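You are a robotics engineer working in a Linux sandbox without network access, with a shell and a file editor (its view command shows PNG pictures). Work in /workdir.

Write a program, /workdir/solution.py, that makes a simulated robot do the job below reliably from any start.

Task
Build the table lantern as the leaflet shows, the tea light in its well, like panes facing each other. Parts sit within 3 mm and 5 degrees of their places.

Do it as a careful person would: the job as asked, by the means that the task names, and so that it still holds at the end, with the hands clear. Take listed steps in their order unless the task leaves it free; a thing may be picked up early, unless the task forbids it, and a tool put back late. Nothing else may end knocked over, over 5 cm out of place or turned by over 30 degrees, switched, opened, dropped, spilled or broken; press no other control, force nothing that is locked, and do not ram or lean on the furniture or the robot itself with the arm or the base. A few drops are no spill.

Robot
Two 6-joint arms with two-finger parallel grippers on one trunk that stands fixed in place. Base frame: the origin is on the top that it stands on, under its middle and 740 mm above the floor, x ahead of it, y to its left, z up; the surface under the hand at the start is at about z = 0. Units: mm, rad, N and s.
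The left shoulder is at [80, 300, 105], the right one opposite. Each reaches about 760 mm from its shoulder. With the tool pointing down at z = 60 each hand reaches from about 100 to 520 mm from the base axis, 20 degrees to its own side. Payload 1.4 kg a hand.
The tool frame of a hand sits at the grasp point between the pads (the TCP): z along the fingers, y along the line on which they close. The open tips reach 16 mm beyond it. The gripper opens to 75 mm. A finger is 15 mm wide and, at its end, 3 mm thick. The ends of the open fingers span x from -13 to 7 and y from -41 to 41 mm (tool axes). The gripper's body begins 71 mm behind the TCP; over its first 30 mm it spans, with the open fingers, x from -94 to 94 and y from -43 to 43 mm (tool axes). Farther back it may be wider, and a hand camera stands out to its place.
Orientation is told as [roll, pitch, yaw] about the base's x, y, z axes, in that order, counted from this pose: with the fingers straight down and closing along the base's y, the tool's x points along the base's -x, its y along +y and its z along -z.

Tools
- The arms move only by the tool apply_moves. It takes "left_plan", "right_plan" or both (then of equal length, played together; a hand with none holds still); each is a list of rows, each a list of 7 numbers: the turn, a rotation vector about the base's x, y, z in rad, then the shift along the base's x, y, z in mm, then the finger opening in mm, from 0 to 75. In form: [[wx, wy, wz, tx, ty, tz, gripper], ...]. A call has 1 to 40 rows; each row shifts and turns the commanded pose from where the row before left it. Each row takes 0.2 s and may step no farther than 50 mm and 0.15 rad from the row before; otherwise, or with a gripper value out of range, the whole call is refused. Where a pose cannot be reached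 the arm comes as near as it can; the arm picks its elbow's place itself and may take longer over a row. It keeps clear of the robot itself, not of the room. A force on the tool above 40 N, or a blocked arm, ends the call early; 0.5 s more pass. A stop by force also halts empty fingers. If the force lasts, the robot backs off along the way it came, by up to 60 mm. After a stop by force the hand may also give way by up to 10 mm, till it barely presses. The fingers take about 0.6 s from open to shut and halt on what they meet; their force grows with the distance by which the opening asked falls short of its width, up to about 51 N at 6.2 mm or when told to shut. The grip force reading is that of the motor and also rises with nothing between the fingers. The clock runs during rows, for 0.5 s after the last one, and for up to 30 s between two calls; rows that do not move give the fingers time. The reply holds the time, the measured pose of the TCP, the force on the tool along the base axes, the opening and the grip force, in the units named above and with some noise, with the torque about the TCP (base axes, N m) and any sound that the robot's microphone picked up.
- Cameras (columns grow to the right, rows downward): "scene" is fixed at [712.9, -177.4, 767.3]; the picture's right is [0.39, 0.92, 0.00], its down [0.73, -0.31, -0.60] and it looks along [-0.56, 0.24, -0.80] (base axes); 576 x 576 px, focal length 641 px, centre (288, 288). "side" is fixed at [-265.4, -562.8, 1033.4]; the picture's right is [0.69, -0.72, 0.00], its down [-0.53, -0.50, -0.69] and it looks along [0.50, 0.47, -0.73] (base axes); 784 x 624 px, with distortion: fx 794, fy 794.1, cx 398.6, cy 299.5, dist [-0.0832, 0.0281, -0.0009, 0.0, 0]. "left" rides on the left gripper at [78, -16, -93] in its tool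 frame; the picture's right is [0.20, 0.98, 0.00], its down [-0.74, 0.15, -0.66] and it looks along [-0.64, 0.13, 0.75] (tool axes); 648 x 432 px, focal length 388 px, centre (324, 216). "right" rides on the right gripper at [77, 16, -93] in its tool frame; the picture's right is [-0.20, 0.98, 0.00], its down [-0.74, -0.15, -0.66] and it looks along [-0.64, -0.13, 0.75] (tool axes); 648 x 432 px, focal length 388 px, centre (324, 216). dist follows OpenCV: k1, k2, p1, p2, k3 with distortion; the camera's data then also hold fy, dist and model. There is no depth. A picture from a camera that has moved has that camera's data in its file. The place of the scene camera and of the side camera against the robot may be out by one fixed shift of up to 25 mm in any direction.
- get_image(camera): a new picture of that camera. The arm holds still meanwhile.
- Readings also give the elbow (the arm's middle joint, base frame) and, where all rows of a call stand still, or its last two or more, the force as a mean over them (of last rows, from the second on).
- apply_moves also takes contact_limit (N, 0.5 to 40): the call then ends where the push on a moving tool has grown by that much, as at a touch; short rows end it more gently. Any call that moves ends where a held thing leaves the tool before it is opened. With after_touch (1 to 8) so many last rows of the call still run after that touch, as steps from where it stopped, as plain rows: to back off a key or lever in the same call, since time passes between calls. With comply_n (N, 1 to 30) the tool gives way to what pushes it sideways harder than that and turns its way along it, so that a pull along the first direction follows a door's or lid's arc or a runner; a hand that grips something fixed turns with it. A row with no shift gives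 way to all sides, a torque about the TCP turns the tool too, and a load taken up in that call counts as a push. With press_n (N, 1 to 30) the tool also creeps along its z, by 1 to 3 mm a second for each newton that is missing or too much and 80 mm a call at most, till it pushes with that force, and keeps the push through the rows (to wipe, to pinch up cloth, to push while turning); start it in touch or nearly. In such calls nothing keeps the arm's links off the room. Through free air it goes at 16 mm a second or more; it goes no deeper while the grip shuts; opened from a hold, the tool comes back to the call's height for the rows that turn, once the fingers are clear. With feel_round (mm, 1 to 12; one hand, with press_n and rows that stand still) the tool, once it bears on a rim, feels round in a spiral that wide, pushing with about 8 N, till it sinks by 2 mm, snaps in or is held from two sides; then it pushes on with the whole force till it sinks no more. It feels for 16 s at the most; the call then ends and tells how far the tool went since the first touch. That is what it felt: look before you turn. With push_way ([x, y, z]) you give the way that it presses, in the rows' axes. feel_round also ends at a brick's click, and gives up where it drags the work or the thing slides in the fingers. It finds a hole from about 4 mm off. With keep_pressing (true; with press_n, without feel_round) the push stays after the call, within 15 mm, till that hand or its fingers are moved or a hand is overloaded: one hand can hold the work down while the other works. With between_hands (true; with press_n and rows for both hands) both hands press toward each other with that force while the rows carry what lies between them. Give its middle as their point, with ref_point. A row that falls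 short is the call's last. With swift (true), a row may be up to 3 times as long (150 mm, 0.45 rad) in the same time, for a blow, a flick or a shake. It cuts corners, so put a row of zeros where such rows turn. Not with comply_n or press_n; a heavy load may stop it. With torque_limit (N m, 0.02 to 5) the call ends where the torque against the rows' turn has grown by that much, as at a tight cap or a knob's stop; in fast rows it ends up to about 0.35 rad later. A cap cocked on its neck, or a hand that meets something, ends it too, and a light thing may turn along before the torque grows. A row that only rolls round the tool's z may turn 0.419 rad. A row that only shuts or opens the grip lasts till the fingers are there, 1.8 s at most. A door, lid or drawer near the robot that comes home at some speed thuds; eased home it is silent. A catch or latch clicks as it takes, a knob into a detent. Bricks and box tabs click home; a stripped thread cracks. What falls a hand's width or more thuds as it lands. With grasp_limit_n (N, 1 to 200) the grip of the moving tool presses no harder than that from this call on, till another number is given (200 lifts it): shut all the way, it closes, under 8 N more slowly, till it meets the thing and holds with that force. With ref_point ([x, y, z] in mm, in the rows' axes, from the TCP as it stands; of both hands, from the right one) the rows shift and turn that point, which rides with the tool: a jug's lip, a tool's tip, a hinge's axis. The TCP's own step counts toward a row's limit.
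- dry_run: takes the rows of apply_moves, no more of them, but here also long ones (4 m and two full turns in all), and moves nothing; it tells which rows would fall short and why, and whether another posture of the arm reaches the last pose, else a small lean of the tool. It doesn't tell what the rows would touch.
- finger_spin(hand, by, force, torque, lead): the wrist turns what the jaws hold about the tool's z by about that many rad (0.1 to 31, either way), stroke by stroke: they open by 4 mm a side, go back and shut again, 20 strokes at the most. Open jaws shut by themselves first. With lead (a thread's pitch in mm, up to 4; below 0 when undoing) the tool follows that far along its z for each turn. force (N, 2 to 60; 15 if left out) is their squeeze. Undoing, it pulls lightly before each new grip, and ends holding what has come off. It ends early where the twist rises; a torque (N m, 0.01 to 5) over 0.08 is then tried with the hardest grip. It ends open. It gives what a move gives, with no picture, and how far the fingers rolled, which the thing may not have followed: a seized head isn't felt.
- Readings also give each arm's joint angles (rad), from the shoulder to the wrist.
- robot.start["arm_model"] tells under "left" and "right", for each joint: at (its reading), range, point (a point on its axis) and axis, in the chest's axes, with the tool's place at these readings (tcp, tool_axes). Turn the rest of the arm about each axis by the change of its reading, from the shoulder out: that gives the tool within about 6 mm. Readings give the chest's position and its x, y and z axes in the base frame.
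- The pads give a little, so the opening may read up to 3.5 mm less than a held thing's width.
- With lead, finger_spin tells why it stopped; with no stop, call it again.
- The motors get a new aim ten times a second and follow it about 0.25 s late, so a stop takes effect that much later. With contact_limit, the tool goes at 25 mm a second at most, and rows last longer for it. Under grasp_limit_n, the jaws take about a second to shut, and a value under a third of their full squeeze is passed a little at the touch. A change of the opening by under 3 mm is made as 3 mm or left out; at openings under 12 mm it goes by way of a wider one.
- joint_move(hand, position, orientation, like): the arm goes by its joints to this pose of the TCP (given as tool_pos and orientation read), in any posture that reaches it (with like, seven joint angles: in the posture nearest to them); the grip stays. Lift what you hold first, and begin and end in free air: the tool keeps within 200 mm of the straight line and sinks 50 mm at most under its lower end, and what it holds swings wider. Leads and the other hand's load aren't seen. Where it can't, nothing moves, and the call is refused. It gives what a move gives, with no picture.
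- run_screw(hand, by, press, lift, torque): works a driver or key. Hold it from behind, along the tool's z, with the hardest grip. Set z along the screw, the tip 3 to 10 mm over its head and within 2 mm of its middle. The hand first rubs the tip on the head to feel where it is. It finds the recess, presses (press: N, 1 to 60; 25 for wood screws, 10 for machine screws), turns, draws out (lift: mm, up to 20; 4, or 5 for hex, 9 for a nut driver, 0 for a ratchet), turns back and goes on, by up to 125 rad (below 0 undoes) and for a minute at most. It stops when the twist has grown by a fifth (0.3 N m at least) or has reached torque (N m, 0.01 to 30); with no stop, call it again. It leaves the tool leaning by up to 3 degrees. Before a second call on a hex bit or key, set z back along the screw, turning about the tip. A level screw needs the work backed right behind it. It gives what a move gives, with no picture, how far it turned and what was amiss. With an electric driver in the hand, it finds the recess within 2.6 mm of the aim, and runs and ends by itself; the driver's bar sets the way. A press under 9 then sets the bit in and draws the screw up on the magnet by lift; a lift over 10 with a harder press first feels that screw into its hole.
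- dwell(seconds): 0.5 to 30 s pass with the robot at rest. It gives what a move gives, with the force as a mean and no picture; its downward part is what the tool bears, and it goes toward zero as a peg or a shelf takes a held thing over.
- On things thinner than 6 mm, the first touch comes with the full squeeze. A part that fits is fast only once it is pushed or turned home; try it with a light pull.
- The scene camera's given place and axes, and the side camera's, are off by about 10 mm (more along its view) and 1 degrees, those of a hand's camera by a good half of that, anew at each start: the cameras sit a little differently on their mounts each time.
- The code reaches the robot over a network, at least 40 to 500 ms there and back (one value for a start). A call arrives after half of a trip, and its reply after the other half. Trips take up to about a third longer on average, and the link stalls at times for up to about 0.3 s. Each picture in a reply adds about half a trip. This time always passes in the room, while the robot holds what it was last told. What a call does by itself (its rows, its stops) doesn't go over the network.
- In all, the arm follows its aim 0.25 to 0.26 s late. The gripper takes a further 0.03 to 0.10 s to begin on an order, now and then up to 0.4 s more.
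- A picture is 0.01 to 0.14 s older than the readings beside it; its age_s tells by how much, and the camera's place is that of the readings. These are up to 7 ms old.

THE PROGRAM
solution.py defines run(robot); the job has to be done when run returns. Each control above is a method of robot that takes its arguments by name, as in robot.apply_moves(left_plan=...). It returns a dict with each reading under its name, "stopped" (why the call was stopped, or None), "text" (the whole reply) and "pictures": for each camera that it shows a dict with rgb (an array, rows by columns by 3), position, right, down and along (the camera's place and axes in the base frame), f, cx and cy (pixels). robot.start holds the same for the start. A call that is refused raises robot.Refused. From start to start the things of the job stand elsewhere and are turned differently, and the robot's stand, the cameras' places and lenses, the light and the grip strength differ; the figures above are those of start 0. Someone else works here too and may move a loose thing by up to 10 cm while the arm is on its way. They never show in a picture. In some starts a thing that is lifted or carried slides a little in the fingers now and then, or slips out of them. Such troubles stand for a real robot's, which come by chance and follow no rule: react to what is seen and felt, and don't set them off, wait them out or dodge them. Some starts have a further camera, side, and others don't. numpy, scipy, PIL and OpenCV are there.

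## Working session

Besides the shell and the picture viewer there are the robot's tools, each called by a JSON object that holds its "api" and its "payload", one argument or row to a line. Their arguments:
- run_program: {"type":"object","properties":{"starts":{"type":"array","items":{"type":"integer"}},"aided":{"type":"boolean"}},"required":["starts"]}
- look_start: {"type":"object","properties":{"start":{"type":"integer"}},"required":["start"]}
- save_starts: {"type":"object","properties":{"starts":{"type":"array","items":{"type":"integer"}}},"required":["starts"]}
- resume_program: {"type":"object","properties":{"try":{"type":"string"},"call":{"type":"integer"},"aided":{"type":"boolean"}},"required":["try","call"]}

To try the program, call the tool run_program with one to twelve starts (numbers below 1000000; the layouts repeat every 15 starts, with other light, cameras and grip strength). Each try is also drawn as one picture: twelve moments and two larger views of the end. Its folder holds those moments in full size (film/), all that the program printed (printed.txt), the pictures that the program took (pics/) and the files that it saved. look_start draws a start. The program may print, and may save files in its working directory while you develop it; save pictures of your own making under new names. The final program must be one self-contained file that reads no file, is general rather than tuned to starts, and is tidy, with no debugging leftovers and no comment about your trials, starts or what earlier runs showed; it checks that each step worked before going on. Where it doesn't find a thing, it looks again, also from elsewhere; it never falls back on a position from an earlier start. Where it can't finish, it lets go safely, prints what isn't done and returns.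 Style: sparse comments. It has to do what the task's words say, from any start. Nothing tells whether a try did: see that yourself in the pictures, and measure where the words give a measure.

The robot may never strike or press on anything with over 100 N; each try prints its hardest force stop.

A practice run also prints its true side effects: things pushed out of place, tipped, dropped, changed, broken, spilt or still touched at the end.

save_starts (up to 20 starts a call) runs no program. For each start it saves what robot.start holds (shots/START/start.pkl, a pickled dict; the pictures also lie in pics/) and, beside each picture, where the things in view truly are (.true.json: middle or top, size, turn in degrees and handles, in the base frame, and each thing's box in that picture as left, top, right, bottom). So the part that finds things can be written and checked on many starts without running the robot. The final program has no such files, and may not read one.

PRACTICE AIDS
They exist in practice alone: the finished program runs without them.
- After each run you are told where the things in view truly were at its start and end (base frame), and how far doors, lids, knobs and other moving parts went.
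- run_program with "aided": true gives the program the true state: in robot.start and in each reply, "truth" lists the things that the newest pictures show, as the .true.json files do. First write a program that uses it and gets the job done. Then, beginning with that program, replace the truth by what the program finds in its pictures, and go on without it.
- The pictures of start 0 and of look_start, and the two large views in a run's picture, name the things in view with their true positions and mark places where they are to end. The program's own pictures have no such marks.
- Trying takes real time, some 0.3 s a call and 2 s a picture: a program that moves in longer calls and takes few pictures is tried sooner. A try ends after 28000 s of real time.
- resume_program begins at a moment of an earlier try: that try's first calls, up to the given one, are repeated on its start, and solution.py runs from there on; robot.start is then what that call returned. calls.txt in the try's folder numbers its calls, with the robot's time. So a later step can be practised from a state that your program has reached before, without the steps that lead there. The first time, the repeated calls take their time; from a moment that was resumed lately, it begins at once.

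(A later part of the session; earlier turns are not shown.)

```bash
cd /workdir/dev && cat src/f_arm.py src/g_space.py src/h_view.py
```

```text
# ---------------------------------------------------------------- arms

def read_pose(reply, side):
    return pose(Rotation.from_euler("xyz", reply[side + "_orientation"]).as_matrix() @ DOWN, reply[side + "_tool_pos"])


class Chain:
    """The nominal kinematics of an arm."""

    AXES = (2, 1, 1, 1, 0, 2)

    def __init__(self, model, chest):
        points, axes = np.array(model["point"])[JOINTS] + chest, np.array(model["axis"])[JOINTS]
        tool = pose(Rotation.from_matrix(np.transpose(model["tool_axes"])).as_matrix(), np.add(model["tcp"], chest))
        wrist = points[5] + axes[5] * ((points[4] - points[5]) @ axes[5])
        self.foot = np.r_[points[0, :2], 0]
        self.lengths = norm([points[2] - points[1], points[3] - points[2], wrist - points[3]], axis=1)
        self.shoulder = np.array([norm(points[1, :2] - points[0, :2]), 0, points[1, 2]])
        self.links = [self.foot, self.shoulder, *np.outer(self.lengths, UP), np.zeros(3)]
        self.reach = -apply(inv(tool), wrist)
        q = self.solve(tool)
        signs = np.sign([F[:3, k] @ axis for F, k, axis in zip(self.frames(q), self.AXES, axes)])
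        room = (np.array(model["range"])[JOINTS] - np.array(model["at"])[JOINTS, None]) * signs[:, None]
        self.low, self.high = q + room.min(1), q + room.max(1)

    def frames(self, q):
        """The poses of the six links and the tool, for any stack of joint angles."""
        T, out = np.eye(4), []
        for j, k in enumerate(self.AXES):
            S = np.broadcast_to(place(*self.links[j]), q.shape[:-1] + (4, 4)).copy()
            a, b = (k + 1) % 3, (k + 2) % 3
            S[..., a, a] = S[..., b, b] = np.cos(q[..., j])
            S[..., b, a] = np.sin(q[..., j])
            S[..., a, b] = -S[..., b, a]
            T = T @ S
            out.append(T)
        return out + [T @ place(*self.reach)]

    def tool(self, q):
        return self.frames(q)[-1]

    def solve(self, T):
        upper, fore, drop = self.lengths
        x, y, z = np.moveaxis(T[..., :3, 3] - T[..., :3, :3] @ self.reach - self.foot, -1, 0)
        turn = np.arctan2(y, x)
        c, s = np.cos(turn)[..., None], np.sin(turn)[..., None]
        ahead, across = c * T[..., 0, :3] + s * T[..., 1, :3], c * T[..., 1, :3] - s * T[..., 0, :3]
        pitch = np.arctan2(ahead[..., 2], T[..., 2, 2]) % (2 * np.pi)
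        r, z = np.hypot(x, y) - self.shoulder[0] - drop * np.sin(pitch), z - self.shoulder[2] - drop * np.cos(pitch)
        elbow = np.arccos(np.clip((r * r + z * z - upper ** 2 - fore ** 2) / (2 * upper * fore), -1, 1))
        lift = np.arctan2(r, z) - np.arctan2(fore * np.sin(elbow), upper + fore * np.cos(elbow))
        return np.stack([turn, lift, elbow, pitch - lift - elbow, -np.arcsin(np.clip(across[..., 2], -1, 1)),
                         np.arctan2(across[..., 0], across[..., 1])], -1)

    def room(self, q):
        """The angle left to the nearest joint limit or singular posture."""
        limits = np.minimum(q - self.low, self.high - q).min(-1)
        return np.minimum(limits, np.minimum(0.4 * (q[..., 2] - 0.25), 0.7 * (1.35 - np.abs(q[..., 4]))))

    def jacobian(self, q):
        *links, T = self.frames(q)
        axes = np.array([F[:3, k] for F, k in zip(links, self.AXES)])
        levers = T[:3, 3] - np.array([F[:3, 3] for F in links])
        return np.vstack([(axes @ T[:3, :3]).T, (np.cross(axes, levers) @ T[:3, :3]).T])


# Per joint, in degrees: zero error, gain error, sag and play; their usual size and their spread.
JOINT_ERROR = np.array([[0] * 6, [0] * 6, [0, 0.3, 0.4, 2.9, 0, 0], [0.14, 0.04, 0.02, 0.02, 0.1, 0.04]])
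JOINT_DOUBT = np.array([[0.7, 0.7, 0.7, 2.8, 2.8, 2.8], [0.2] * 6, [0.01, 0.2, 0.3, 2, 0.01, 0.01], [0.05] * 6])
STICK = np.array([4, 9, 4, 4, 5, 5]) * 1e-3
LEVER = np.array([400, 400, 330, 240, 200, 170.0])
WOBBLE = spread(0.12, 0.5)
OPEN = 75.0
LINK_BALLS = [np.array(balls, float) for balls in (
    [(0, 0, 35, 50), (20, 0, 105, 48)],
    [(0, 0, z, 40) for z in np.linspace(60, 264, 5)],
    [(58 * t - 58, 0, 14 + 238 * t, 38) for t in np.linspace(0, 0.8, 5)],
    [(0, 0, 0, 48), (0, 0, 74, 44), (-65, 0, 74, 42), (-50, 0, 30, 40)])]


def stride(way):
    """About how far the hand travels for a change of the joint angles."""
    return norm(way * LEVER, axis=-1)


def carry(F, balls):
    """Balls (centre, radius) that ride on a pose, or on a stack of poses."""
    centres = balls[:, :3] @ np.swapaxes(F[..., :3, :3], -1, -2) + F[..., None, :3, 3]
    return np.concatenate([centres, balls[:, 3:] + 0 * centres[..., :1]], -1)


def apart(first, second):
    return (cdist(first[:, :3], second[:, :3]) - first[:, 3:] - second[:, 3]).min()


class Arm:
    """An arm with its errors: where the hand truly is for the joint angles that the motors read."""

    def __init__(self, robot, belief, side):
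        self.robot, self.side = robot, side
        self.chain = Chain(robot.start["arm_model"][side], robot.start["chest position"])
        self.command = read_pose(robot.start, side)
        self.q = self.first_q = self.chain.solve(self.command)
        self.play = np.zeros(6)
        self.gap = self.opening = float(np.clip(robot.start[side + "_finger_gap"], 0, OPEN))
        self.stand = Body(belief, None, place(*self.chain.foot), spread(0.8, (9, 9, 6)))
        self.joints = Unknown(belief, JOINT_ERROR.ravel() * DEG, np.diag((JOINT_DOUBT.ravel() * DEG) ** 2))
        self.hand = Body(belief, Body(belief, self, place(z=-1), spread(0.3, 1.2)), place(), WOBBLE)
        self.plate = np.array([[*self.chain.foot + (0, y, 10), 58] for y in (-100, -50, 50, 100)])
        self.lens = Picture(robot.start["pictures"][side])
        self.greens = TABLE_COLOUR[None]
        self.mount = inv(self.command) @ self.lens.told
        self.camera = Body(belief, self.hand, self.mount, spread(0.5, (4, 4, 7)))

    def terms(self, q):
        moments = np.zeros_like(q)
        weights = np.sin(np.cumsum(q[..., 1:4], -1)) * [1.22, 0.69, 0.165]
        moments[..., 3:0:-1] = np.cumsum(weights[..., ::-1], -1)
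        return np.stack(np.broadcast_arrays(1.0, q - self.first_q, moments, -self.play), -2)

    def bias(self, q):
        return (self.terms(q) * self.joints.value.reshape(4, 6)).sum(-2)

    def origin(self):
        return self.stand.pose() @ place(*-self.chain.foot)

    def tip(self):
        return self.hand.parent.offset.value @ self.hand.offset.value

    def pose(self):
        return self.origin() @ self.chain.tool(self.q + self.bias(self.q))

    def slope(self):
        H = adjoint(inv(self.pose()) @ self.stand.pose()) @ self.stand.slope()
        J = self.chain.jacobian(self.q + self.bias(self.q))
        H[:, self.joints.span] = np.hstack([J * term for term in self.terms(self.q)])
        return H

    def solve(self, T):
        """The readings at which the hand truly has this pose."""
        true = self.chain.solve(inv(self.origin()) @ T @ inv(self.tip()))
        return true - self.bias(true - self.bias(true))

    def posture(self, q):
        """The balls that fill the links, and the pose of the hand."""
        origin = self.origin()
        frames = [origin @ F for F in self.chain.frames(q + self.bias(q))]
        return np.concatenate([carry(F, b) for F, b in zip(frames, LINK_BALLS)], -2), frames[-1] @ self.tip()

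    def gripper(self, gap):
        return hand_balls(round(gap), tuple(self.mount[:3, 3]))

    def sense(self, reading, aims=()):
        """Takes in a new reading; the aims on the way tell on which side of its play each joint lies."""
        travelled = 0.0
        for aim, slack in [(aim, 2 * STICK) for aim in aims] + [(self.chain.solve(reading), 0)]:
            way = np.clip(self.q, aim - slack, aim + slack) - self.q
            self.q, self.play = self.q + way, np.clip(self.play + way / 0.002, -1, 1)
            travelled += stride(way)
        self.unsettle(np.exp(-travelled / 120))

    def unsettle(self, keep):
        self.hand.offset.value = nudge(between(place(), self.hand.offset.value) * keep)
        self.hand.offset.fade(keep, WOBBLE)

    def picture(self):
        picture = Picture(self.robot.get_image(camera=self.side)["pictures"][self.side])
        if len(self.greens) == 1:
            self.mount = inv(read_pose(self.robot.dwell(seconds=0.5), self.side)) @ picture.told
        self.sense(picture.told @ inv(self.mount))
        # The table top serves as the reference that takes out this camera's colour cast.
        self.greens = np.vstack([self.greens, picture.table_colours()])[-8000:]
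        picture.rgb *= TABLE_COLOUR / np.median(self.greens, 0)
        return picture

    def send(self, aims, **options):
        """Commands these joint angles in turn."""
        rows = []
        for T in self.chain.tool(np.clip(aims, self.chain.low + 0.002, self.chain.high - 0.002)):
            turn, shift = rotvec(T[:3, :3] @ self.command[:3, :3].T), (T - self.command)[:3, 3]
            count = int(max(norm(turn) / 0.14, norm(shift) / 45)) + 1
            rows += [np.r_[turn / count, shift / count, self.opening].round(6).tolist()] * count
            self.command = T
        for first in range(0, len(rows), 40):
            reply = self.robot.apply_moves(**{self.side + "_plan": rows[first:first + 40]}, **options)
            reading, self.gap = read_pose(reply, self.side), reply[self.side + "_finger_gap"]
            trouble = reply["stopped"] or next((key for key in reply if "out of reach" in key), None)
            if trouble:
                self.sense(reading)
                self.command = reading
                raise Failed(f"the {self.side} arm stopped: {trouble}")
        self.sense(reading, aims)

    def lead(self):
        return self.chain.solve(self.command) - self.q

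    def true_up(self):
        """In free air a joint trails its command by its friction. More than that is an error in the record of it."""
        excess = self.lead() - self.play * STICK
        self.command = self.chain.tool(self.q + self.lead() - excess * (1 if np.abs(excess).max() > 0.05 else 0.15))

    def fingers(self, opening, **options):
        if opening != self.opening:
            self.opening = opening
            self.send([self.q + self.lead()] * 2, **options)

    def relax(self):
        """Takes the lead out of the command, so that the hand neither pushes nor creeps."""
        self.send([self.q + np.clip(self.lead(), -STICK, STICK) / 4])

    def line(self, start, goal, step):
        way = between(start, goal)
        rows = int(np.ceil(max(norm(way[3:]), 250 * norm(way[:3]), 0.01) / step))
        return self.solve(np.array([start @ nudge(way * t) for t in np.linspace(0, 1, rows + 1)]))

    def glide(self, goal, step=6.0):
        """Moves the hand straight to a pose, each joint led by its friction. That also bounds the push."""
        path = self.line(self.hand.pose(), goal, step)
        if self.chain.room(path[1:]).min() < min(-0.01, self.chain.room(self.q) - 0.01):
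            raise Failed(f"the {self.side} arm can't reach that far")
        way = np.diff(path, axis=0)
        sign, lead = np.sign(way), self.lead()
        ahead = sign * np.clip(sign * lead, 0.7 * STICK, 2.5 * STICK)
        self.send(path[1:] + np.where(np.abs(way) * len(way) > 6e-4, ahead, np.clip(lead, -STICK, STICK) / 2))


# ---------------------------------------------------------------- free space

MARGIN = 20.0
MAST = np.array([(0, 0, 20, 58)] + [(-10, 0, z, 46) for z in range(70, 700, 50)], float)


def steps(a, b, length):
    return np.linspace(a, b, int(stride(b - a) / length) + 2)


class Space:
    """What an arm has to keep clear of. hand: the balls of its gripper and load; floor: the hand's least height."""

    def __init__(self, arm, hand, boxes, balls, floor):
        self.arm, self.hand, self.balls = arm, hand, balls
        self.floor = min(floor, (carry(arm.hand.pose(), hand) @ [0, 0, 1, -1]).min() - MARGIN - 5)
        poses = np.array([inv(T) for T, _ in boxes], np.float32)
        self.axes, self.shifts = poses[:, :3, :3].transpose(1, 2, 0), poses[:, :3, 3].T[:, None]
        self.halves = np.array([half for _, half in boxes], np.float32).T[:, None]

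    def clearance(self, Q, fingers=0.0, load=0.0):
        """The least distance for each posture; the fingers and the load count as so much farther away."""
        links, T = self.arm.posture(Q)
        hand = carry(T, self.hand)
        hand[..., 3] -= fingers * (self.hand[:, 3] < 6) + load * (self.hand[:, 3] == LOAD_BALL)
        moving = np.concatenate([links[:, 3:], hand], 1)
        P = moving[..., :3].reshape(-1, 3).astype(np.float32)
        to_boxes = np.sqrt((np.maximum(np.abs(P @ self.axes + self.shifts) - self.halves, 0) ** 2).sum(0).min(1))
        to_balls = (cdist(P, self.balls[:, :3]) - self.balls[:, 3]).min(1)
        around = np.minimum(np.minimum(to_boxes, to_balls), P[:, 2]).reshape(len(Q), -1) - moving[..., 3]
        bulk, trunk = hand[:, self.hand[:, 3] > 9, None], links[:, None, :7]
        own = norm(bulk[..., :3] - trunk[..., :3], axis=3) - bulk[..., 3] - trunk[..., 3] + 8
        return np.min([around.min(1), own.min((1, 2)), (hand[..., 2] - hand[..., 3]).min(1) - self.floor,
                       300 * self.arm.chain.room(Q)], 0)

    def route(self, start, goal):
        """Joint angles to pass on a free way, from two random trees; None if there is none."""
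        ends = np.array([start, goal])
        tight = self.clearance(ends) - 2

        def reach(a, b):
            Q = steps(a, b, 12)
            need = np.minimum((tight + 0.2 * stride(Q[:, None] - ends)).min(1), MARGIN)
            for first in range(1, len(Q), 12):
                blocked = np.flatnonzero(self.clearance(Q[first:first + 12]) < need[first:first + 12])
                if len(blocked):
                    return Q[first + blocked[0] - 1], False
            return b, True

        def grow(tree, target):
            branch = tree[stride(np.array([branch[-1] for branch in tree]) - target).argmin()]
            end, arrived = reach(branch[-1], target)
            tree.append(branch + [end])
            return arrived

        trees = [[start]], [[goal]]
        for k in range(700):
            if grow(trees[k % 2], trees[1 - k % 2][-1][-1]):
                path = trees[0][-1] + trees[1][-1][-2::-1]
                break
            above = place(*RNG.normal([0, 0, 70], [30, 30, 40])) @ self.arm.posture(ends[k % 2])[1]
            anywhere = RNG.normal(start + (goal - start) * RNG.random(), 0.25 + k / 1000)
            target = RNG.normal(self.arm.solve(above), 0.1) if RNG.random() < 0.5 else anywhere
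            grow(trees[k % 2], np.clip(target, self.arm.chain.low + 0.1, self.arm.chain.high - 0.1))
        else:
            return None
        for _ in range(50 if len(path) > 2 else 0):
            i, j = np.sort(RNG.choice(len(path) - 1, 2, replace=False))
            a, b = (path[k] + (path[k + 1] - path[k]) * RNG.random() for k in (i, j))
            if reach(a, b)[1]:
                path = path[:i + 1] + [a, b] + path[j + 1:]
        return path

    def travel(self, goal, short=0.0):
        """Goes there, or to so far short of it, on a free way: slowly near things and at both ends."""
        free = self.arm.chain.room(goal) > 0 and self.clearance(goal[None], fingers=9, load=99)[0] > -5
        path = self.route(self.arm.q, goal) if free else None
        if path is None:
            raise Failed(f"no free way for the {self.arm.side} arm")
        Q = np.vstack([steps(a, b, 8) for a, b in zip(path, path[1:])])
        lengths = stride(np.diff(Q, axis=0, prepend=Q[:1]))
        gone = np.cumsum(lengths)
        if gone[-1] < short + 12:
            return
        Q, lengths, gone = (values[gone <= gone[-1] - short] for values in (Q, lengths, gone))
        pace = np.minimum(np.clip(self.clearance(Q), 10, 34), 6 + 3 * np.sqrt(np.minimum(gone, gone[-1] - gone)))
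        time = np.cumsum(lengths / pace)
        ticks = np.linspace(0, time[-1], int(time[-1]) + 2)[1:]
        self.arm.send(np.transpose([np.interp(ticks, time, angles) for angles in Q.T]))
        self.arm.true_up()


# ---------------------------------------------------------------- seeing

ON_TABLE = spread((0.05, 0.05, 5), (7, 7, 0.05))
SWINGS = (-70, -55, -40, -26, -13, 13, 26, 40, 55, 70)
FALLEN = spread(6, 6)
HIGHEST_REST = 30.0


class Links:
    """An arm's links, as something that hides things."""

    def __init__(self, balls):
        self.balls = balls

    def hides(self, eye, P, grow):
        rays, centres = P - eye, self.balls[:, :3] - eye
        along, length = rays @ centres.T, (rays * rays).sum(1)[:, None]
        t = np.clip(along / length, 0, 1)
        return ((centres * centres).sum(1) - 2 * t * along + t * t * length < (self.balls[:, 3] + grow) ** 2).any(1)


def unhidden(eye, P, blockers):
    keep = np.arange(len(P))
    for shape, T, grow in blockers:
        keep = keep[~shape.hides(apply(inv(T), eye), apply(inv(T), P[keep]), grow)]
    return keep


class View:
    """One picture from a hand camera, and what it tells about the parts."""

    def __init__(self, world, arm):
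        self.world, self.belief, self.arm, self.picture = world, world.belief, arm, arm.picture()

    def blockers(self, but=None):
        own = hand_shape(round(self.arm.gap)), self.arm.hand.pose(), 1.0
        return [own] + self.world.blockers(but, self.world.other(self.arm))

    def colours(self, P, but=None):
        """Which of the points are in sight, and their colours."""
        camera = self.arm.camera.pose()
        C = apply(inv(camera), P)
        seen = np.flatnonzero(self.picture.shows(C))
        seen = seen[unhidden(camera[:3, 3], P[seen], self.blockers(but))]
        columns, rows = self.picture.project(C[seen]).round().astype(int).T
        return seen, self.picture.rgb[rows, columns]

    def match(self, part, extra=0.0, slide=0.0, swing=0.0):
        """Matches a part where it should be, or where it is after a slide and a swing in the fingers."""
        back, H = inv(self.arm.camera.pose()), part.seen_from(self.arm.camera)[1]
        pad = part.parent.pose() @ place(*PAD) if swing else place()
        T = back @ place(z=-slide) @ pad @ nudge([0, swing * DEG, 0, 0, 0, 0]) @ inv(pad) @ part.pose()
        blockers = [(shape, back @ U, grow) for shape, U, grow in self.blockers(part)]
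        cov = H @ self.belief.cov @ H.T + spread(0.1, 0.2) + extra
        if part.kind in (STAR, HEART) and abs(part.votes) < 25:
            star, heart = (Match(self.picture, kind.shape, T, cov, blockers) for kind in (STAR, HEART))
            part.votes += (star.support - heart.support) * (max(star.share, heart.share) > 0.6)
            part.kind = STAR if part.votes > 0 else HEART
        return Match(self.picture, part.kind.shape, T, cov, blockers)

    def fuse(self, body, match):
        T, H = body.seen_from(self.arm.camera)
        share = np.linalg.inv(np.eye(6) + match.info @ spread(0.06, 0.12))
        self.belief.fuse(H, share @ match.info, share @ (match.drive - match.info @ between(match.T, T)))

    def find_fingers(self):
        """The open fingers show how the camera sits on the hand."""
        T, H = self.arm.hand.seen_from(self.arm.camera)
        match = Match(self.picture, finger_outline(self.arm.gap), T, H @ self.belief.cov @ H.T, tries=600)
        if match.share > 0.6:
            self.fuse(self.arm.hand, match)
        return match.share > 0.6

    def track(self, part, wary):
        match = self.match(part)
        if match.size < 6:
            return
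        if wary or match.share < 0.6:
            slides = (0, 9, 18, 27) if part.held() else (0,)
            guesses = [self.match(part, part.unrest, slide) for slide in slides]
            if part.held() and match.share < 0.45 and max(guess.share for guess in guesses) < 0.6:
                swung = (self.match(part, part.unrest, slide, swing) for slide in (0, 14) for swing in SWINGS)
                guesses += [guess for guess in swung if guess.support > 25]
            wide = max(guesses, key=Match.score)
            if wide.share > 0.6 and wide.support > 12 and wide.score() > match.score() + 1.5 + match.support * (
                    0.03 if part.held() else 0.15):
                jump = between(part.seen_from(self.arm.camera)[0], wide.T)
                part.offset.loosen(part.unrest + np.outer(jump, jump))
                match = wide
                part.unsure |= distance(place(), nudge(jump)) > 4
        if match.share > 0.55 and (match.support > 12 or not part.lost):
            self.fuse(part, match)
            part.lost, part.misses = False, 0
            part.unsure &= part.parent is self.arm.hand
        elif match.size > 15 and match.share < 0.3:
            part.misses += 1
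            if not part.done or part.misses > 6:
                part.lost, part.done = True, False

    def masks(self, part):
        """Where the part's colour shows but not on a known part, and where the table or other known parts show."""
        picture, stuff = self.picture, part.kind.shape.stuff
        alike, unlike = np.zeros((2, *picture.rgb.shape[:2]), np.float32)
        for other in self.world.parts:
            for *_, points in () if other.missing() else other.kind.shape.solids:
                C = apply(inv(self.arm.camera.pose()) @ other.pose(), points)
                if C[:, 2].min() > 15:
                    outline = cv2.convexHull(picture.project(C).round().astype(np.int32))
                    cv2.fillConvexPoly(alike if other.kind.shape.stuff == stuff else unlike, outline, 1)
        inside = (likeness(picture.rgb, stuff) * (1 - alike)).astype(np.float32)
        return inside, np.maximum(likeness(picture.rgb, "table"), 0.7 * unlike * (1 - inside)).astype(np.float32)

    def guesses(self, part, masks, fallen):
        """Poses at which the part's outline runs around its colour: flat on the table, or fallen in any way."""
        kind, picture, camera = part.kind, self.picture, self.arm.camera.pose()
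        pixels = np.argwhere((masks[0] > 0.6) & (cv2.blur(masks[1], (61, 61)) > 0.1))[:, ::-1]
        rays = np.c_[(pixels - picture.centre) / picture.f, np.ones(len(pixels))] @ camera[:3, :3].T
        spots = camera[:2, 3] + rays[:, :2] * (camera[2, 3] - 25) / np.maximum(-rays[:, 2:], 0.01)
        spots = spots[(np.abs(spots - [330, 0]) < [400, 560]).all(1)]
        if len(spots) < 150:
            return []

        def merit(ways, width):
            C = carry(inv(camera) @ kind.lying(ways), kind.shape.corners)
            return picture.contrast(C, *blurred, width)

        count, free = 4000, np.array([1, fallen, fallen, 1, 1, fallen])
        ways = RNG.uniform(-1, 1, (count, 6)) * [np.pi, np.pi, np.pi, 40, 40, HIGHEST_REST] * free
        ways[:, 1] += RNG.choice(kind.rests, count)
        ways[:, 3:] = np.c_[ways[:, 3:5] + RNG.choice(spots, count), np.abs(ways[:, 5])]
        for width, count in ((9, 200), (5, 100), (2.5, 60)):
            blurred = [cv2.GaussianBlur(mask, (0, 0), width) for mask in masks]
            merits = merit(ways, width)
            ways, merits = (values[np.argsort(-merits)[:count]] for values in (ways, merits))
            for _ in range(50 if fallen else 15):
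                size = width * RNG.uniform(0.2, 1.5, (count, 1))
                tried = ways + RNG.normal(0, [0.02, 0.03, 0.02, 1, 1, 1], ways.shape) * free * size
                tried[:, 5] = np.clip(tried[:, 5], 0, HIGHEST_REST)
                gains = merit(tried, width) - merits
                ways[gains > 0], merits = tried[gains > 0], merits + np.maximum(gains, 0)
        poses = []
        for T in kind.lying(ways[np.argsort(-merits)])[:(merits > max(0.15, 0.6 * merits.max())).sum()]:
            axis = np.outer([0, 2], kind.shape.middle)
            if all(np.abs(apply(T, axis) - apply(U, axis)).max() > 14 for U in poses):
                poses.append(T)
        return poses[:10 if fallen else 5]

    def plausible(self, part):
        """Whether the part is clear of the others, and the table shows just where the part leaves it open."""
        shape, back = part.kind.shape, inv(part.pose())
        P = apply(part.pose(), shape.middle + lattice(0.42 * np.ptp(shape.points, axis=0), 10))
        P[:, 2] = part.points()[:, 2].min()
        seen, colours = self.colours(P, part)
        hidden = shape.hides(apply(back, self.arm.camera.pose()[:3, 3]), apply(back, P[seen]))
        others = [other for other in self.world.parts if other.root() is not part and not other.missing()]
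        table = likeness(colours, "table") > 0.5
        return (len(seen) > 0.3 * len(P) and (hidden & table).mean() < 0.05 and (hidden | table).mean() > 0.82
                and all(apart(part.balls(), other.balls()) > -14 for other in others))

    def search(self, part):
        """Looks for a lost part, with whatever stands in it, all over the table."""
        before, masks = (part.parent, part.offset.value), self.masks(part)
        members = [other for other in self.world.parts if other.parent is part]
        best = 0.62, None, None, None
        for fallen in (False, True)[:1 + bool(part.tried)]:
            for T in self.guesses(part, masks, fallen):
                if members:
                    T = max(T @ part.kind.turns, key=lambda U: U[:3, 0] @ before[1][:3, 0])
                part.parent, part.offset.value, part.lost = None, T, False
                match = self.match(part, part.about_middle(FALLEN if fallen else 4 * ON_TABLE))
                part.offset.value = self.arm.camera.pose() @ match.T
                matches = [self.match(each) for each in [part] + members]
                share = sum(m.support for m in matches) / (sum(m.size for m in matches) + 1) - 0.05 * fallen
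                whole = self.picture.shows(apply(match.T, part.kind.shape.points)).mean() > 0.6
                if whole and min(share, matches[0].share) > best[0] and self.plausible(part):
                    best = share, part.offset.value if fallen else T, matches[0], fallen
                part.parent, part.offset.value, part.lost = *before, True
        _, T, match, fallen = best
        if match:
            part.parent, part.offset.value, part.lost = None, T, False
            part.unrest = part.about_middle(FALLEN if fallen else ON_TABLE)
            part.offset.reset(T, part.about_middle(spread((0.1, 0.1, 20), (60, 60, 0.1)) + 9 * FALLEN * fallen))
            self.fuse(part, match)
            part.seat = Seat(None, part.pose(), 0)
```

```bash
cd /workdir/dev && cat src/i_world.py src/j_build.py
```

```text
# ---------------------------------------------------------------- the work table

TALLEST = 150.0
PATCHES = [(400, 210), (330, 40), (200, -20), (170, -160), (470, 80), (430, 370), (260, -320), (90, -100)]


class World:
    """The arms and the parts, as far as they are known."""

    def __init__(self, robot):
        self.belief = belief = Belief()
        self.arms = [Arm(robot, belief, side) for side in HANDS]
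        self.parts = [Part(belief, kind) for kind in (FRAME, ROOF, BASE, POST_HOLDER, PANE_HOLDER, LIGHT)]
        self.frame, self.roof, self.base, post_holder, pane_holder, self.light = self.parts
        posts = [Part(belief, POST, Seat(post_holder, place(*corner * 32, 11), TENON),
                      spread((0.4, 0.4, 1.5), (0.5, 0.5, 0.2))) for corner in CORNERS]
        self.panes = [Part(belief, STAR, Seat(pane_holder, place(0, y, 10), 14),
                           spread((2.5, 0.3, 0.7), (1, 0.6, 0.2))) for y in (-67.5, -22.5, 22.5, 67.5)]
        self.parts += posts + self.panes
        self.far_side = 470.0
        self.floor = TALLEST

    def other(self, arm):
        return self.arms[arm is self.arms[0]]

    def blockers(self, but, arm, q=None):
        """What may hide a part: the other parts and an arm."""
        links, T = arm.posture(arm.q if q is None else q)
        parts = [(part.kind.shape, part.pose(), 0.8) for part in self.parts if part is not but and not part.root().lost]
        return [(Links(links), place(), 0), (hand_shape(round(arm.gap), tuple(arm.mount[:3, 3])), T, 2.0), *parts]

    def hand(self, arm, gap=None):
        """The balls of a gripper and its load, or of the empty gripper at the given gap."""
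        loads = [carry(part.offset.value, part.kind.shape.balls) for part in self.parts if part.parent is arm.hand]
        return np.vstack([arm.gripper(arm.gap)] + loads) if gap is None else arm.gripper(gap)

    def balls(self, arm, q, hand):
        links, T = arm.posture(q)
        balls = np.concatenate([links, carry(T, hand)], -2).reshape(-1, 4)
        # The robot keeps its arms apart by their readings, which are off.
        return balls + np.outer(ramp(balls[:, 3], LOAD_BALL, 38), [0, 0, 0, 18])

    def space(self, arm, gap=None, but=None, alone=False, also=()):
        boxes = [(part.pose() @ place(*middle), half) for part in self.parts for middle, half in part.kind.shape.boxes
                 if part is not but and not part.held()]
        # The leaflet stands behind the kit and slopes away.
        boxes.append((pose(rot([0, 0.4, 0]), [self.far_side, 0, 0]) @ place(200, 0, 150), (200, 340, 160)))
        other = self.other(arm)
        balls = [MAST, arm.plate, other.plate, *also, self.balls(other, other.q, self.hand(other))[:2 if alone else None]]
        return Space(arm, self.hand(arm, gap), boxes, np.vstack(balls), self.floor)

    def look(self, arm, wary=()):
        """Updates all parts in sight; the wary ones may well have shifted."""
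        view = View(self, arm)
        for part in sorted(self.parts, key=lambda part: (part.root() is not part, part in wary)):
            part.offset.loosen(part.unrest * 0.01 ** 2)
            if part.root() is part or not part.root().lost:
                view.track(part, part in wary)
        for part in self.parts:
            if part.lost and not part.held():
                view.search(part)

    def view(self, arm, points, distance, steep, across=None, blockers=None, also=()):
        """Takes a camera to where it sees the points well, if possible across another line of sight."""
        count, target, mount = 12000, points.mean(0), arm.camera.offset.value
        x, y, _ = target - arm.chain.foot
        heading, lean, roll, far = RNG.uniform([-1.7, -0.6, -2, 0.8], [1.7, 1.2, 2, 2], (count, 4)).T
        R = tool_axes(np.arctan2(y, x) + heading, lean, roll)
        sight = R @ mount[:3, :3] @ [0.02, -0.17, 0.985]
        tools = pose(R, target - sight * far[:, None] * distance - R @ mount[:3, 3])
        Q = arm.solve(tools)
        cost = 2 * np.abs(np.arcsin(-sight[:, 2]) - steep * DEG) + 2 * np.abs(far - 1) + stride(Q - arm.q) / 1500
        if across is not None:
            cost += 1.5 * (sight[:, :2] @ across[:2] / norm(across[:2]) / norm(sight[:, :2], axis=1)) ** 2
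        lowest = carry(tools, np.array([[0, 0, 16, 0], [*mount[:3, 3], 30]])) @ [0, 0, 1, -1]
        order = np.flatnonzero((arm.chain.room(Q) > 0.1) & (lowest.min(1) > max(self.floor, 45) + MARGIN))
        order, space, free = order[np.argsort(cost[order])], self.space(arm, also=also), []
        for batch in np.split(order, np.arange(200, len(order), 200)):
            if len(batch) and len(free) < 50:
                free += list(batch[space.clearance(Q[batch]) > MARGIN + 4])[:50]
        blockers = blockers or self.blockers(None, self.other(arm))
        for k in free:
            camera = tools[k] @ mount
            shown = points[arm.lens.shows(apply(inv(camera), points), 15)]
            fingers = hand_shape(round(arm.gap)), tools[k], 1.0
            cost[k] -= 5 * len(unhidden(camera[:3, 3], shown, blockers + [fingers])) / len(points)
        for k in sorted(free, key=lambda k: cost[k])[:3]:
            with contextlib.suppress(Failed):
                return self.space(arm).travel(Q[k])
        raise Failed(f"the {arm.side} camera can't get a view")

    def park(self, arm):
        x, y, _ = arm.chain.foot
        self.space(arm).travel(arm.solve(pose(tool_axes(np.sign(y) * 0.4, 0.4), [x + 290, 1.4 * y, 240])))

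    def rise(self, arm):
        """Straight up, till the hand is above everything."""
        T = arm.hand.pose()
        x, y, _ = T[:3, 3] - arm.chain.foot
        leans = rot(np.outer([0.28, 0.0, 0.5], [y, -x, 0]) / np.hypot(x, y))
        Q = arm.solve(pose(leans @ T[:3, :3], [*T[:2, 3], TALLEST + 45]))
        if T[2, 3] < TALLEST + 35:
            self.space(arm).travel(Q[np.minimum(arm.chain.room(Q), 0.05).argmax()])

    def scan(self, arm, spot, wary=()):
        with contextlib.suppress(Failed):
            self.park(self.other(arm))
        with contextlib.suppress(Failed):
            self.view(arm, lattice((80, 80, 0), 54) + spot, RNG.uniform(280, 330), RNG.uniform(48, 62))
            arm.fingers(OPEN)
            self.look(arm, wary)

    def survey(self):
        """Finds all parts, and with them the errors of both arms."""
        for arm in self.arms:
            self.rise(arm)
            arm.fingers(OPEN)
            self.park(arm)
        for arm in self.arms:
            if not any(View(self, arm).find_fingers() for _ in range(3)):
                raise Failed(f"the {arm.side} camera doesn't show its fingers")
            for x, y in PATCHES[:4]:
                self.scan(arm, (x, y * np.sign(arm.chain.foot[1]), 20))
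        self.find(self.parts)
        for arm in self.arms[::-1] * 2:
            if np.diff(sorted(pane.votes for pane in self.panes))[1] < 12:
                self.scan(arm, self.panes[0].root().middle())
        for pane, kind in zip(sorted(self.panes, key=lambda pane: pane.votes), (HEART, HEART, STAR, STAR)):
            pane.kind, pane.votes = kind, np.inf
        for unknown in self.belief.unknowns:
            unknown.loosen(unknown.prior * 0.04 ** 2)

    def find(self, needed):
        """Looks for missing parts where they last were, then all over the table."""
        for part, arm in itertools.product(self.parts, self.arms * 2):
            if part.parent is arm.hand and (part.lost or part.unsure):
                with contextlib.suppress(Failed):
                    across = part.middle() - arm.camera.pose()[:3, 3]
                    self.view(self.other(arm), part.points(), 260, RNG.uniform(20, 40), across, self.blockers(part, arm))
                    self.look(self.other(arm), [part])
        eyes = [arm for arm in self.arms if all(part.parent is not arm.hand for part in self.parts)]
        last = [part.middle() for part in self.parts if part.lost and part.middle()[2] > 0][:2]
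        tour = [(arm, spot) for spot in last for arm in sorted(eyes, key=lambda arm: norm(arm.chain.foot - spot))]
        tour += [(arm, (x, y * np.sign(arm.chain.foot[1]), 20)) for arm in eyes * 2 for x, y in PATCHES]
        for arm, spot in tour:
            if any(part.lost and not part.held() for part in self.parts):
                self.floor = TALLEST
                with contextlib.suppress(Failed):
                    self.rise(arm)
                    self.rise(self.other(arm))
                self.scan(arm, spot)
        self.floor = -50.0
        self.far_side = max(part.points()[:, 0].max() for part in self.parts if part.parent is None) + 15
        for part in needed:
            if part.missing():
                raise Failed(f"can't find the {part.kind.name}")


# ---------------------------------------------------------------- planning holds

BACK = place(z=-48)
HAND_OVER = 0.8
SLIDES = (0, 5, 10, 16, 24, 34, 48)


class Planner(World):
    def merits(self, arm, part, T, grasps, height, lows=(0,)):
        """For each lowest height, turn and grasp: how well the arm holds the part from there up, above pose T."""
        tools = T @ part.kind.turns[:, None] @ grasps
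        merit = np.full((len(lows), *tools.shape[:2]), -np.inf)
        space = self.space(arm, part.kind.opening, but=part, alone=True)
        space.hand = np.vstack([space.hand, arm.gripper(part.kind.width)])
        for k, low in enumerate(lows):
            stages = [place(z=z) @ tools for z in (low, (low + height) / 2, height)]
            Q = arm.solve(np.array(stages + [stages[0] @ BACK]))
            room = np.minimum(arm.chain.room(Q).min(0), 0.3)
            ease = -0.06 / np.maximum(room, 1e-3) - low / 15
            for index in zip(*np.nonzero((room > 0.01) & (merit.max(0) < ease - 0.25))):
                clear = space.clearance(Q[:, *index], fingers=9).min()
                if clear > 4:
                    merit[k, *index] = ease[index] - 4 / (min(clear, 20) - 3)
        return merit

    def seat_merits(self, arm, part, seat, grasps):
        """Where a post is in the fingers' way, a pane may slide down the last of its grooves by itself."""
        lows = SLIDES if seat.mouth > SLIDES[-1] else (0,)
        return self.merits(arm, part, seat.pose(), grasps, seat.mouth + HOVER, lows)

    def choose(self, part, seat):
        """The arm and the grasp to take a part with."""
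        kind, plans = part.kind, []
        for arm in self.arms:
            merit = self.merits(arm, part, part.pose(), kind.grasps, max(LIFT, part.seat.way_out(part)))[0] - kind.costs
            for grip in (grip for user, grip in part.tried if user is arm):
                alike = norm(((kind.turns[:, None] @ kind.grasps - grip) @ [60, 0, -60, 1]), axis=-1) < 40
                merit -= 0.05 + 0.2 * alike
            usable = np.isfinite(merit.max(0))
            if usable.any():
                holds = kind.turns[merit.argmax(0)] @ kind.grasps
                plans.append((*self.plan(arm, part, holds[usable], merit.max(0)[usable], seat)[:2], arm))
        merit, grip, arm = max(plans, key=lambda plan: plan[0], default=(-np.inf, None, None))
        if merit == -np.inf:
            raise Failed(f"no hold takes the {kind.name} to its seat")
        part.tried.append((arm, grip))
        return arm, grip

    def plan(self, arm, part, holds, merits, seat):
        """The best way to the seat from one of the holds: its merit, the hold, and the hand-over if it takes one."""
        kind, taker = part.kind, self.other(arm)
        direct = merits + self.seat_merits(arm, part, seat, holds).max((0, 1))
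        if direct.max() < merits.max() - HAND_OVER - 0.5:
            onward = self.seat_merits(taker, part, seat, kind.grasps).max((0, 1)) - kind.costs - HAND_OVER
            grips = [(onward[g], turn @ kind.grasps[g]) for g in np.argsort(-onward)[:70] for turn in kind.turns]
            giving = carry(holds, arm.gripper(kind.opening))
            pairs = []
            for merit, grip in grips:
                taking = carry(grip, taker.gripper(kind.opening))
                for h in np.flatnonzero(merits + merit > direct.max()):
                    if (gap := apart(giving[h], taking)) > 8:
                        pairs.append((merits[h] + merit - 6 / min(gap, 25), holds[h], grip))
            for merit, hold, grip in sorted(pairs, key=lambda pair: -pair[0])[:60:3]:
                if merit > direct.max() and (q := self.meeting(arm, part, hold, grip)) is not None:
                    return merit, hold, (q, grip)
        return direct.max(), holds[direct.argmax()], None

    def meeting(self, giver, part, hold, grip):
        """Joint angles at which to offer a part to the other hand, or None."""
        kind, taker, count = part.kind, self.other(giver), 6000
        axes = tool_axes(*RNG.uniform([-2.5, 0, -1.5], [2.5, 1.5, 1.5], (count, 3)).T)
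        tools = pose(axes, RNG.uniform([170, -100, 150], [400, 100, 320], (count, 3)))
        Q = [arm.solve(np.array([T, T @ BACK])) for arm, T in ((giver, tools), (taker, tools @ inv(hold) @ grip))]
        room = np.minimum(giver.chain.room(Q[0]), taker.chain.room(Q[1])).min(0)
        spaces = [self.space(arm, kind.opening, but=part, alone=True) for arm in (giver, taker)]
        spaces[0].hand = np.vstack([spaces[0].hand, carry(inv(hold), kind.shape.balls)])
        for k in np.argsort(-room)[:min(60, (room > 0.12).sum())]:
            links = [self.balls(space.arm, q[:, k], space.hand[:2]) for space, q in zip(spaces, Q)]
            read = [carry(arm.chain.tool(q[0, k]), arm.gripper(kind.opening)) for arm, q in zip((giver, taker), Q)]
            clear = min(space.clearance(q[:, k]).min() for space, q in zip(spaces, Q))
            if apart(*links) > 5 and apart(*read) > -5 and clear > MARGIN + 5:
                return Q[0][0, k]
        return None
```

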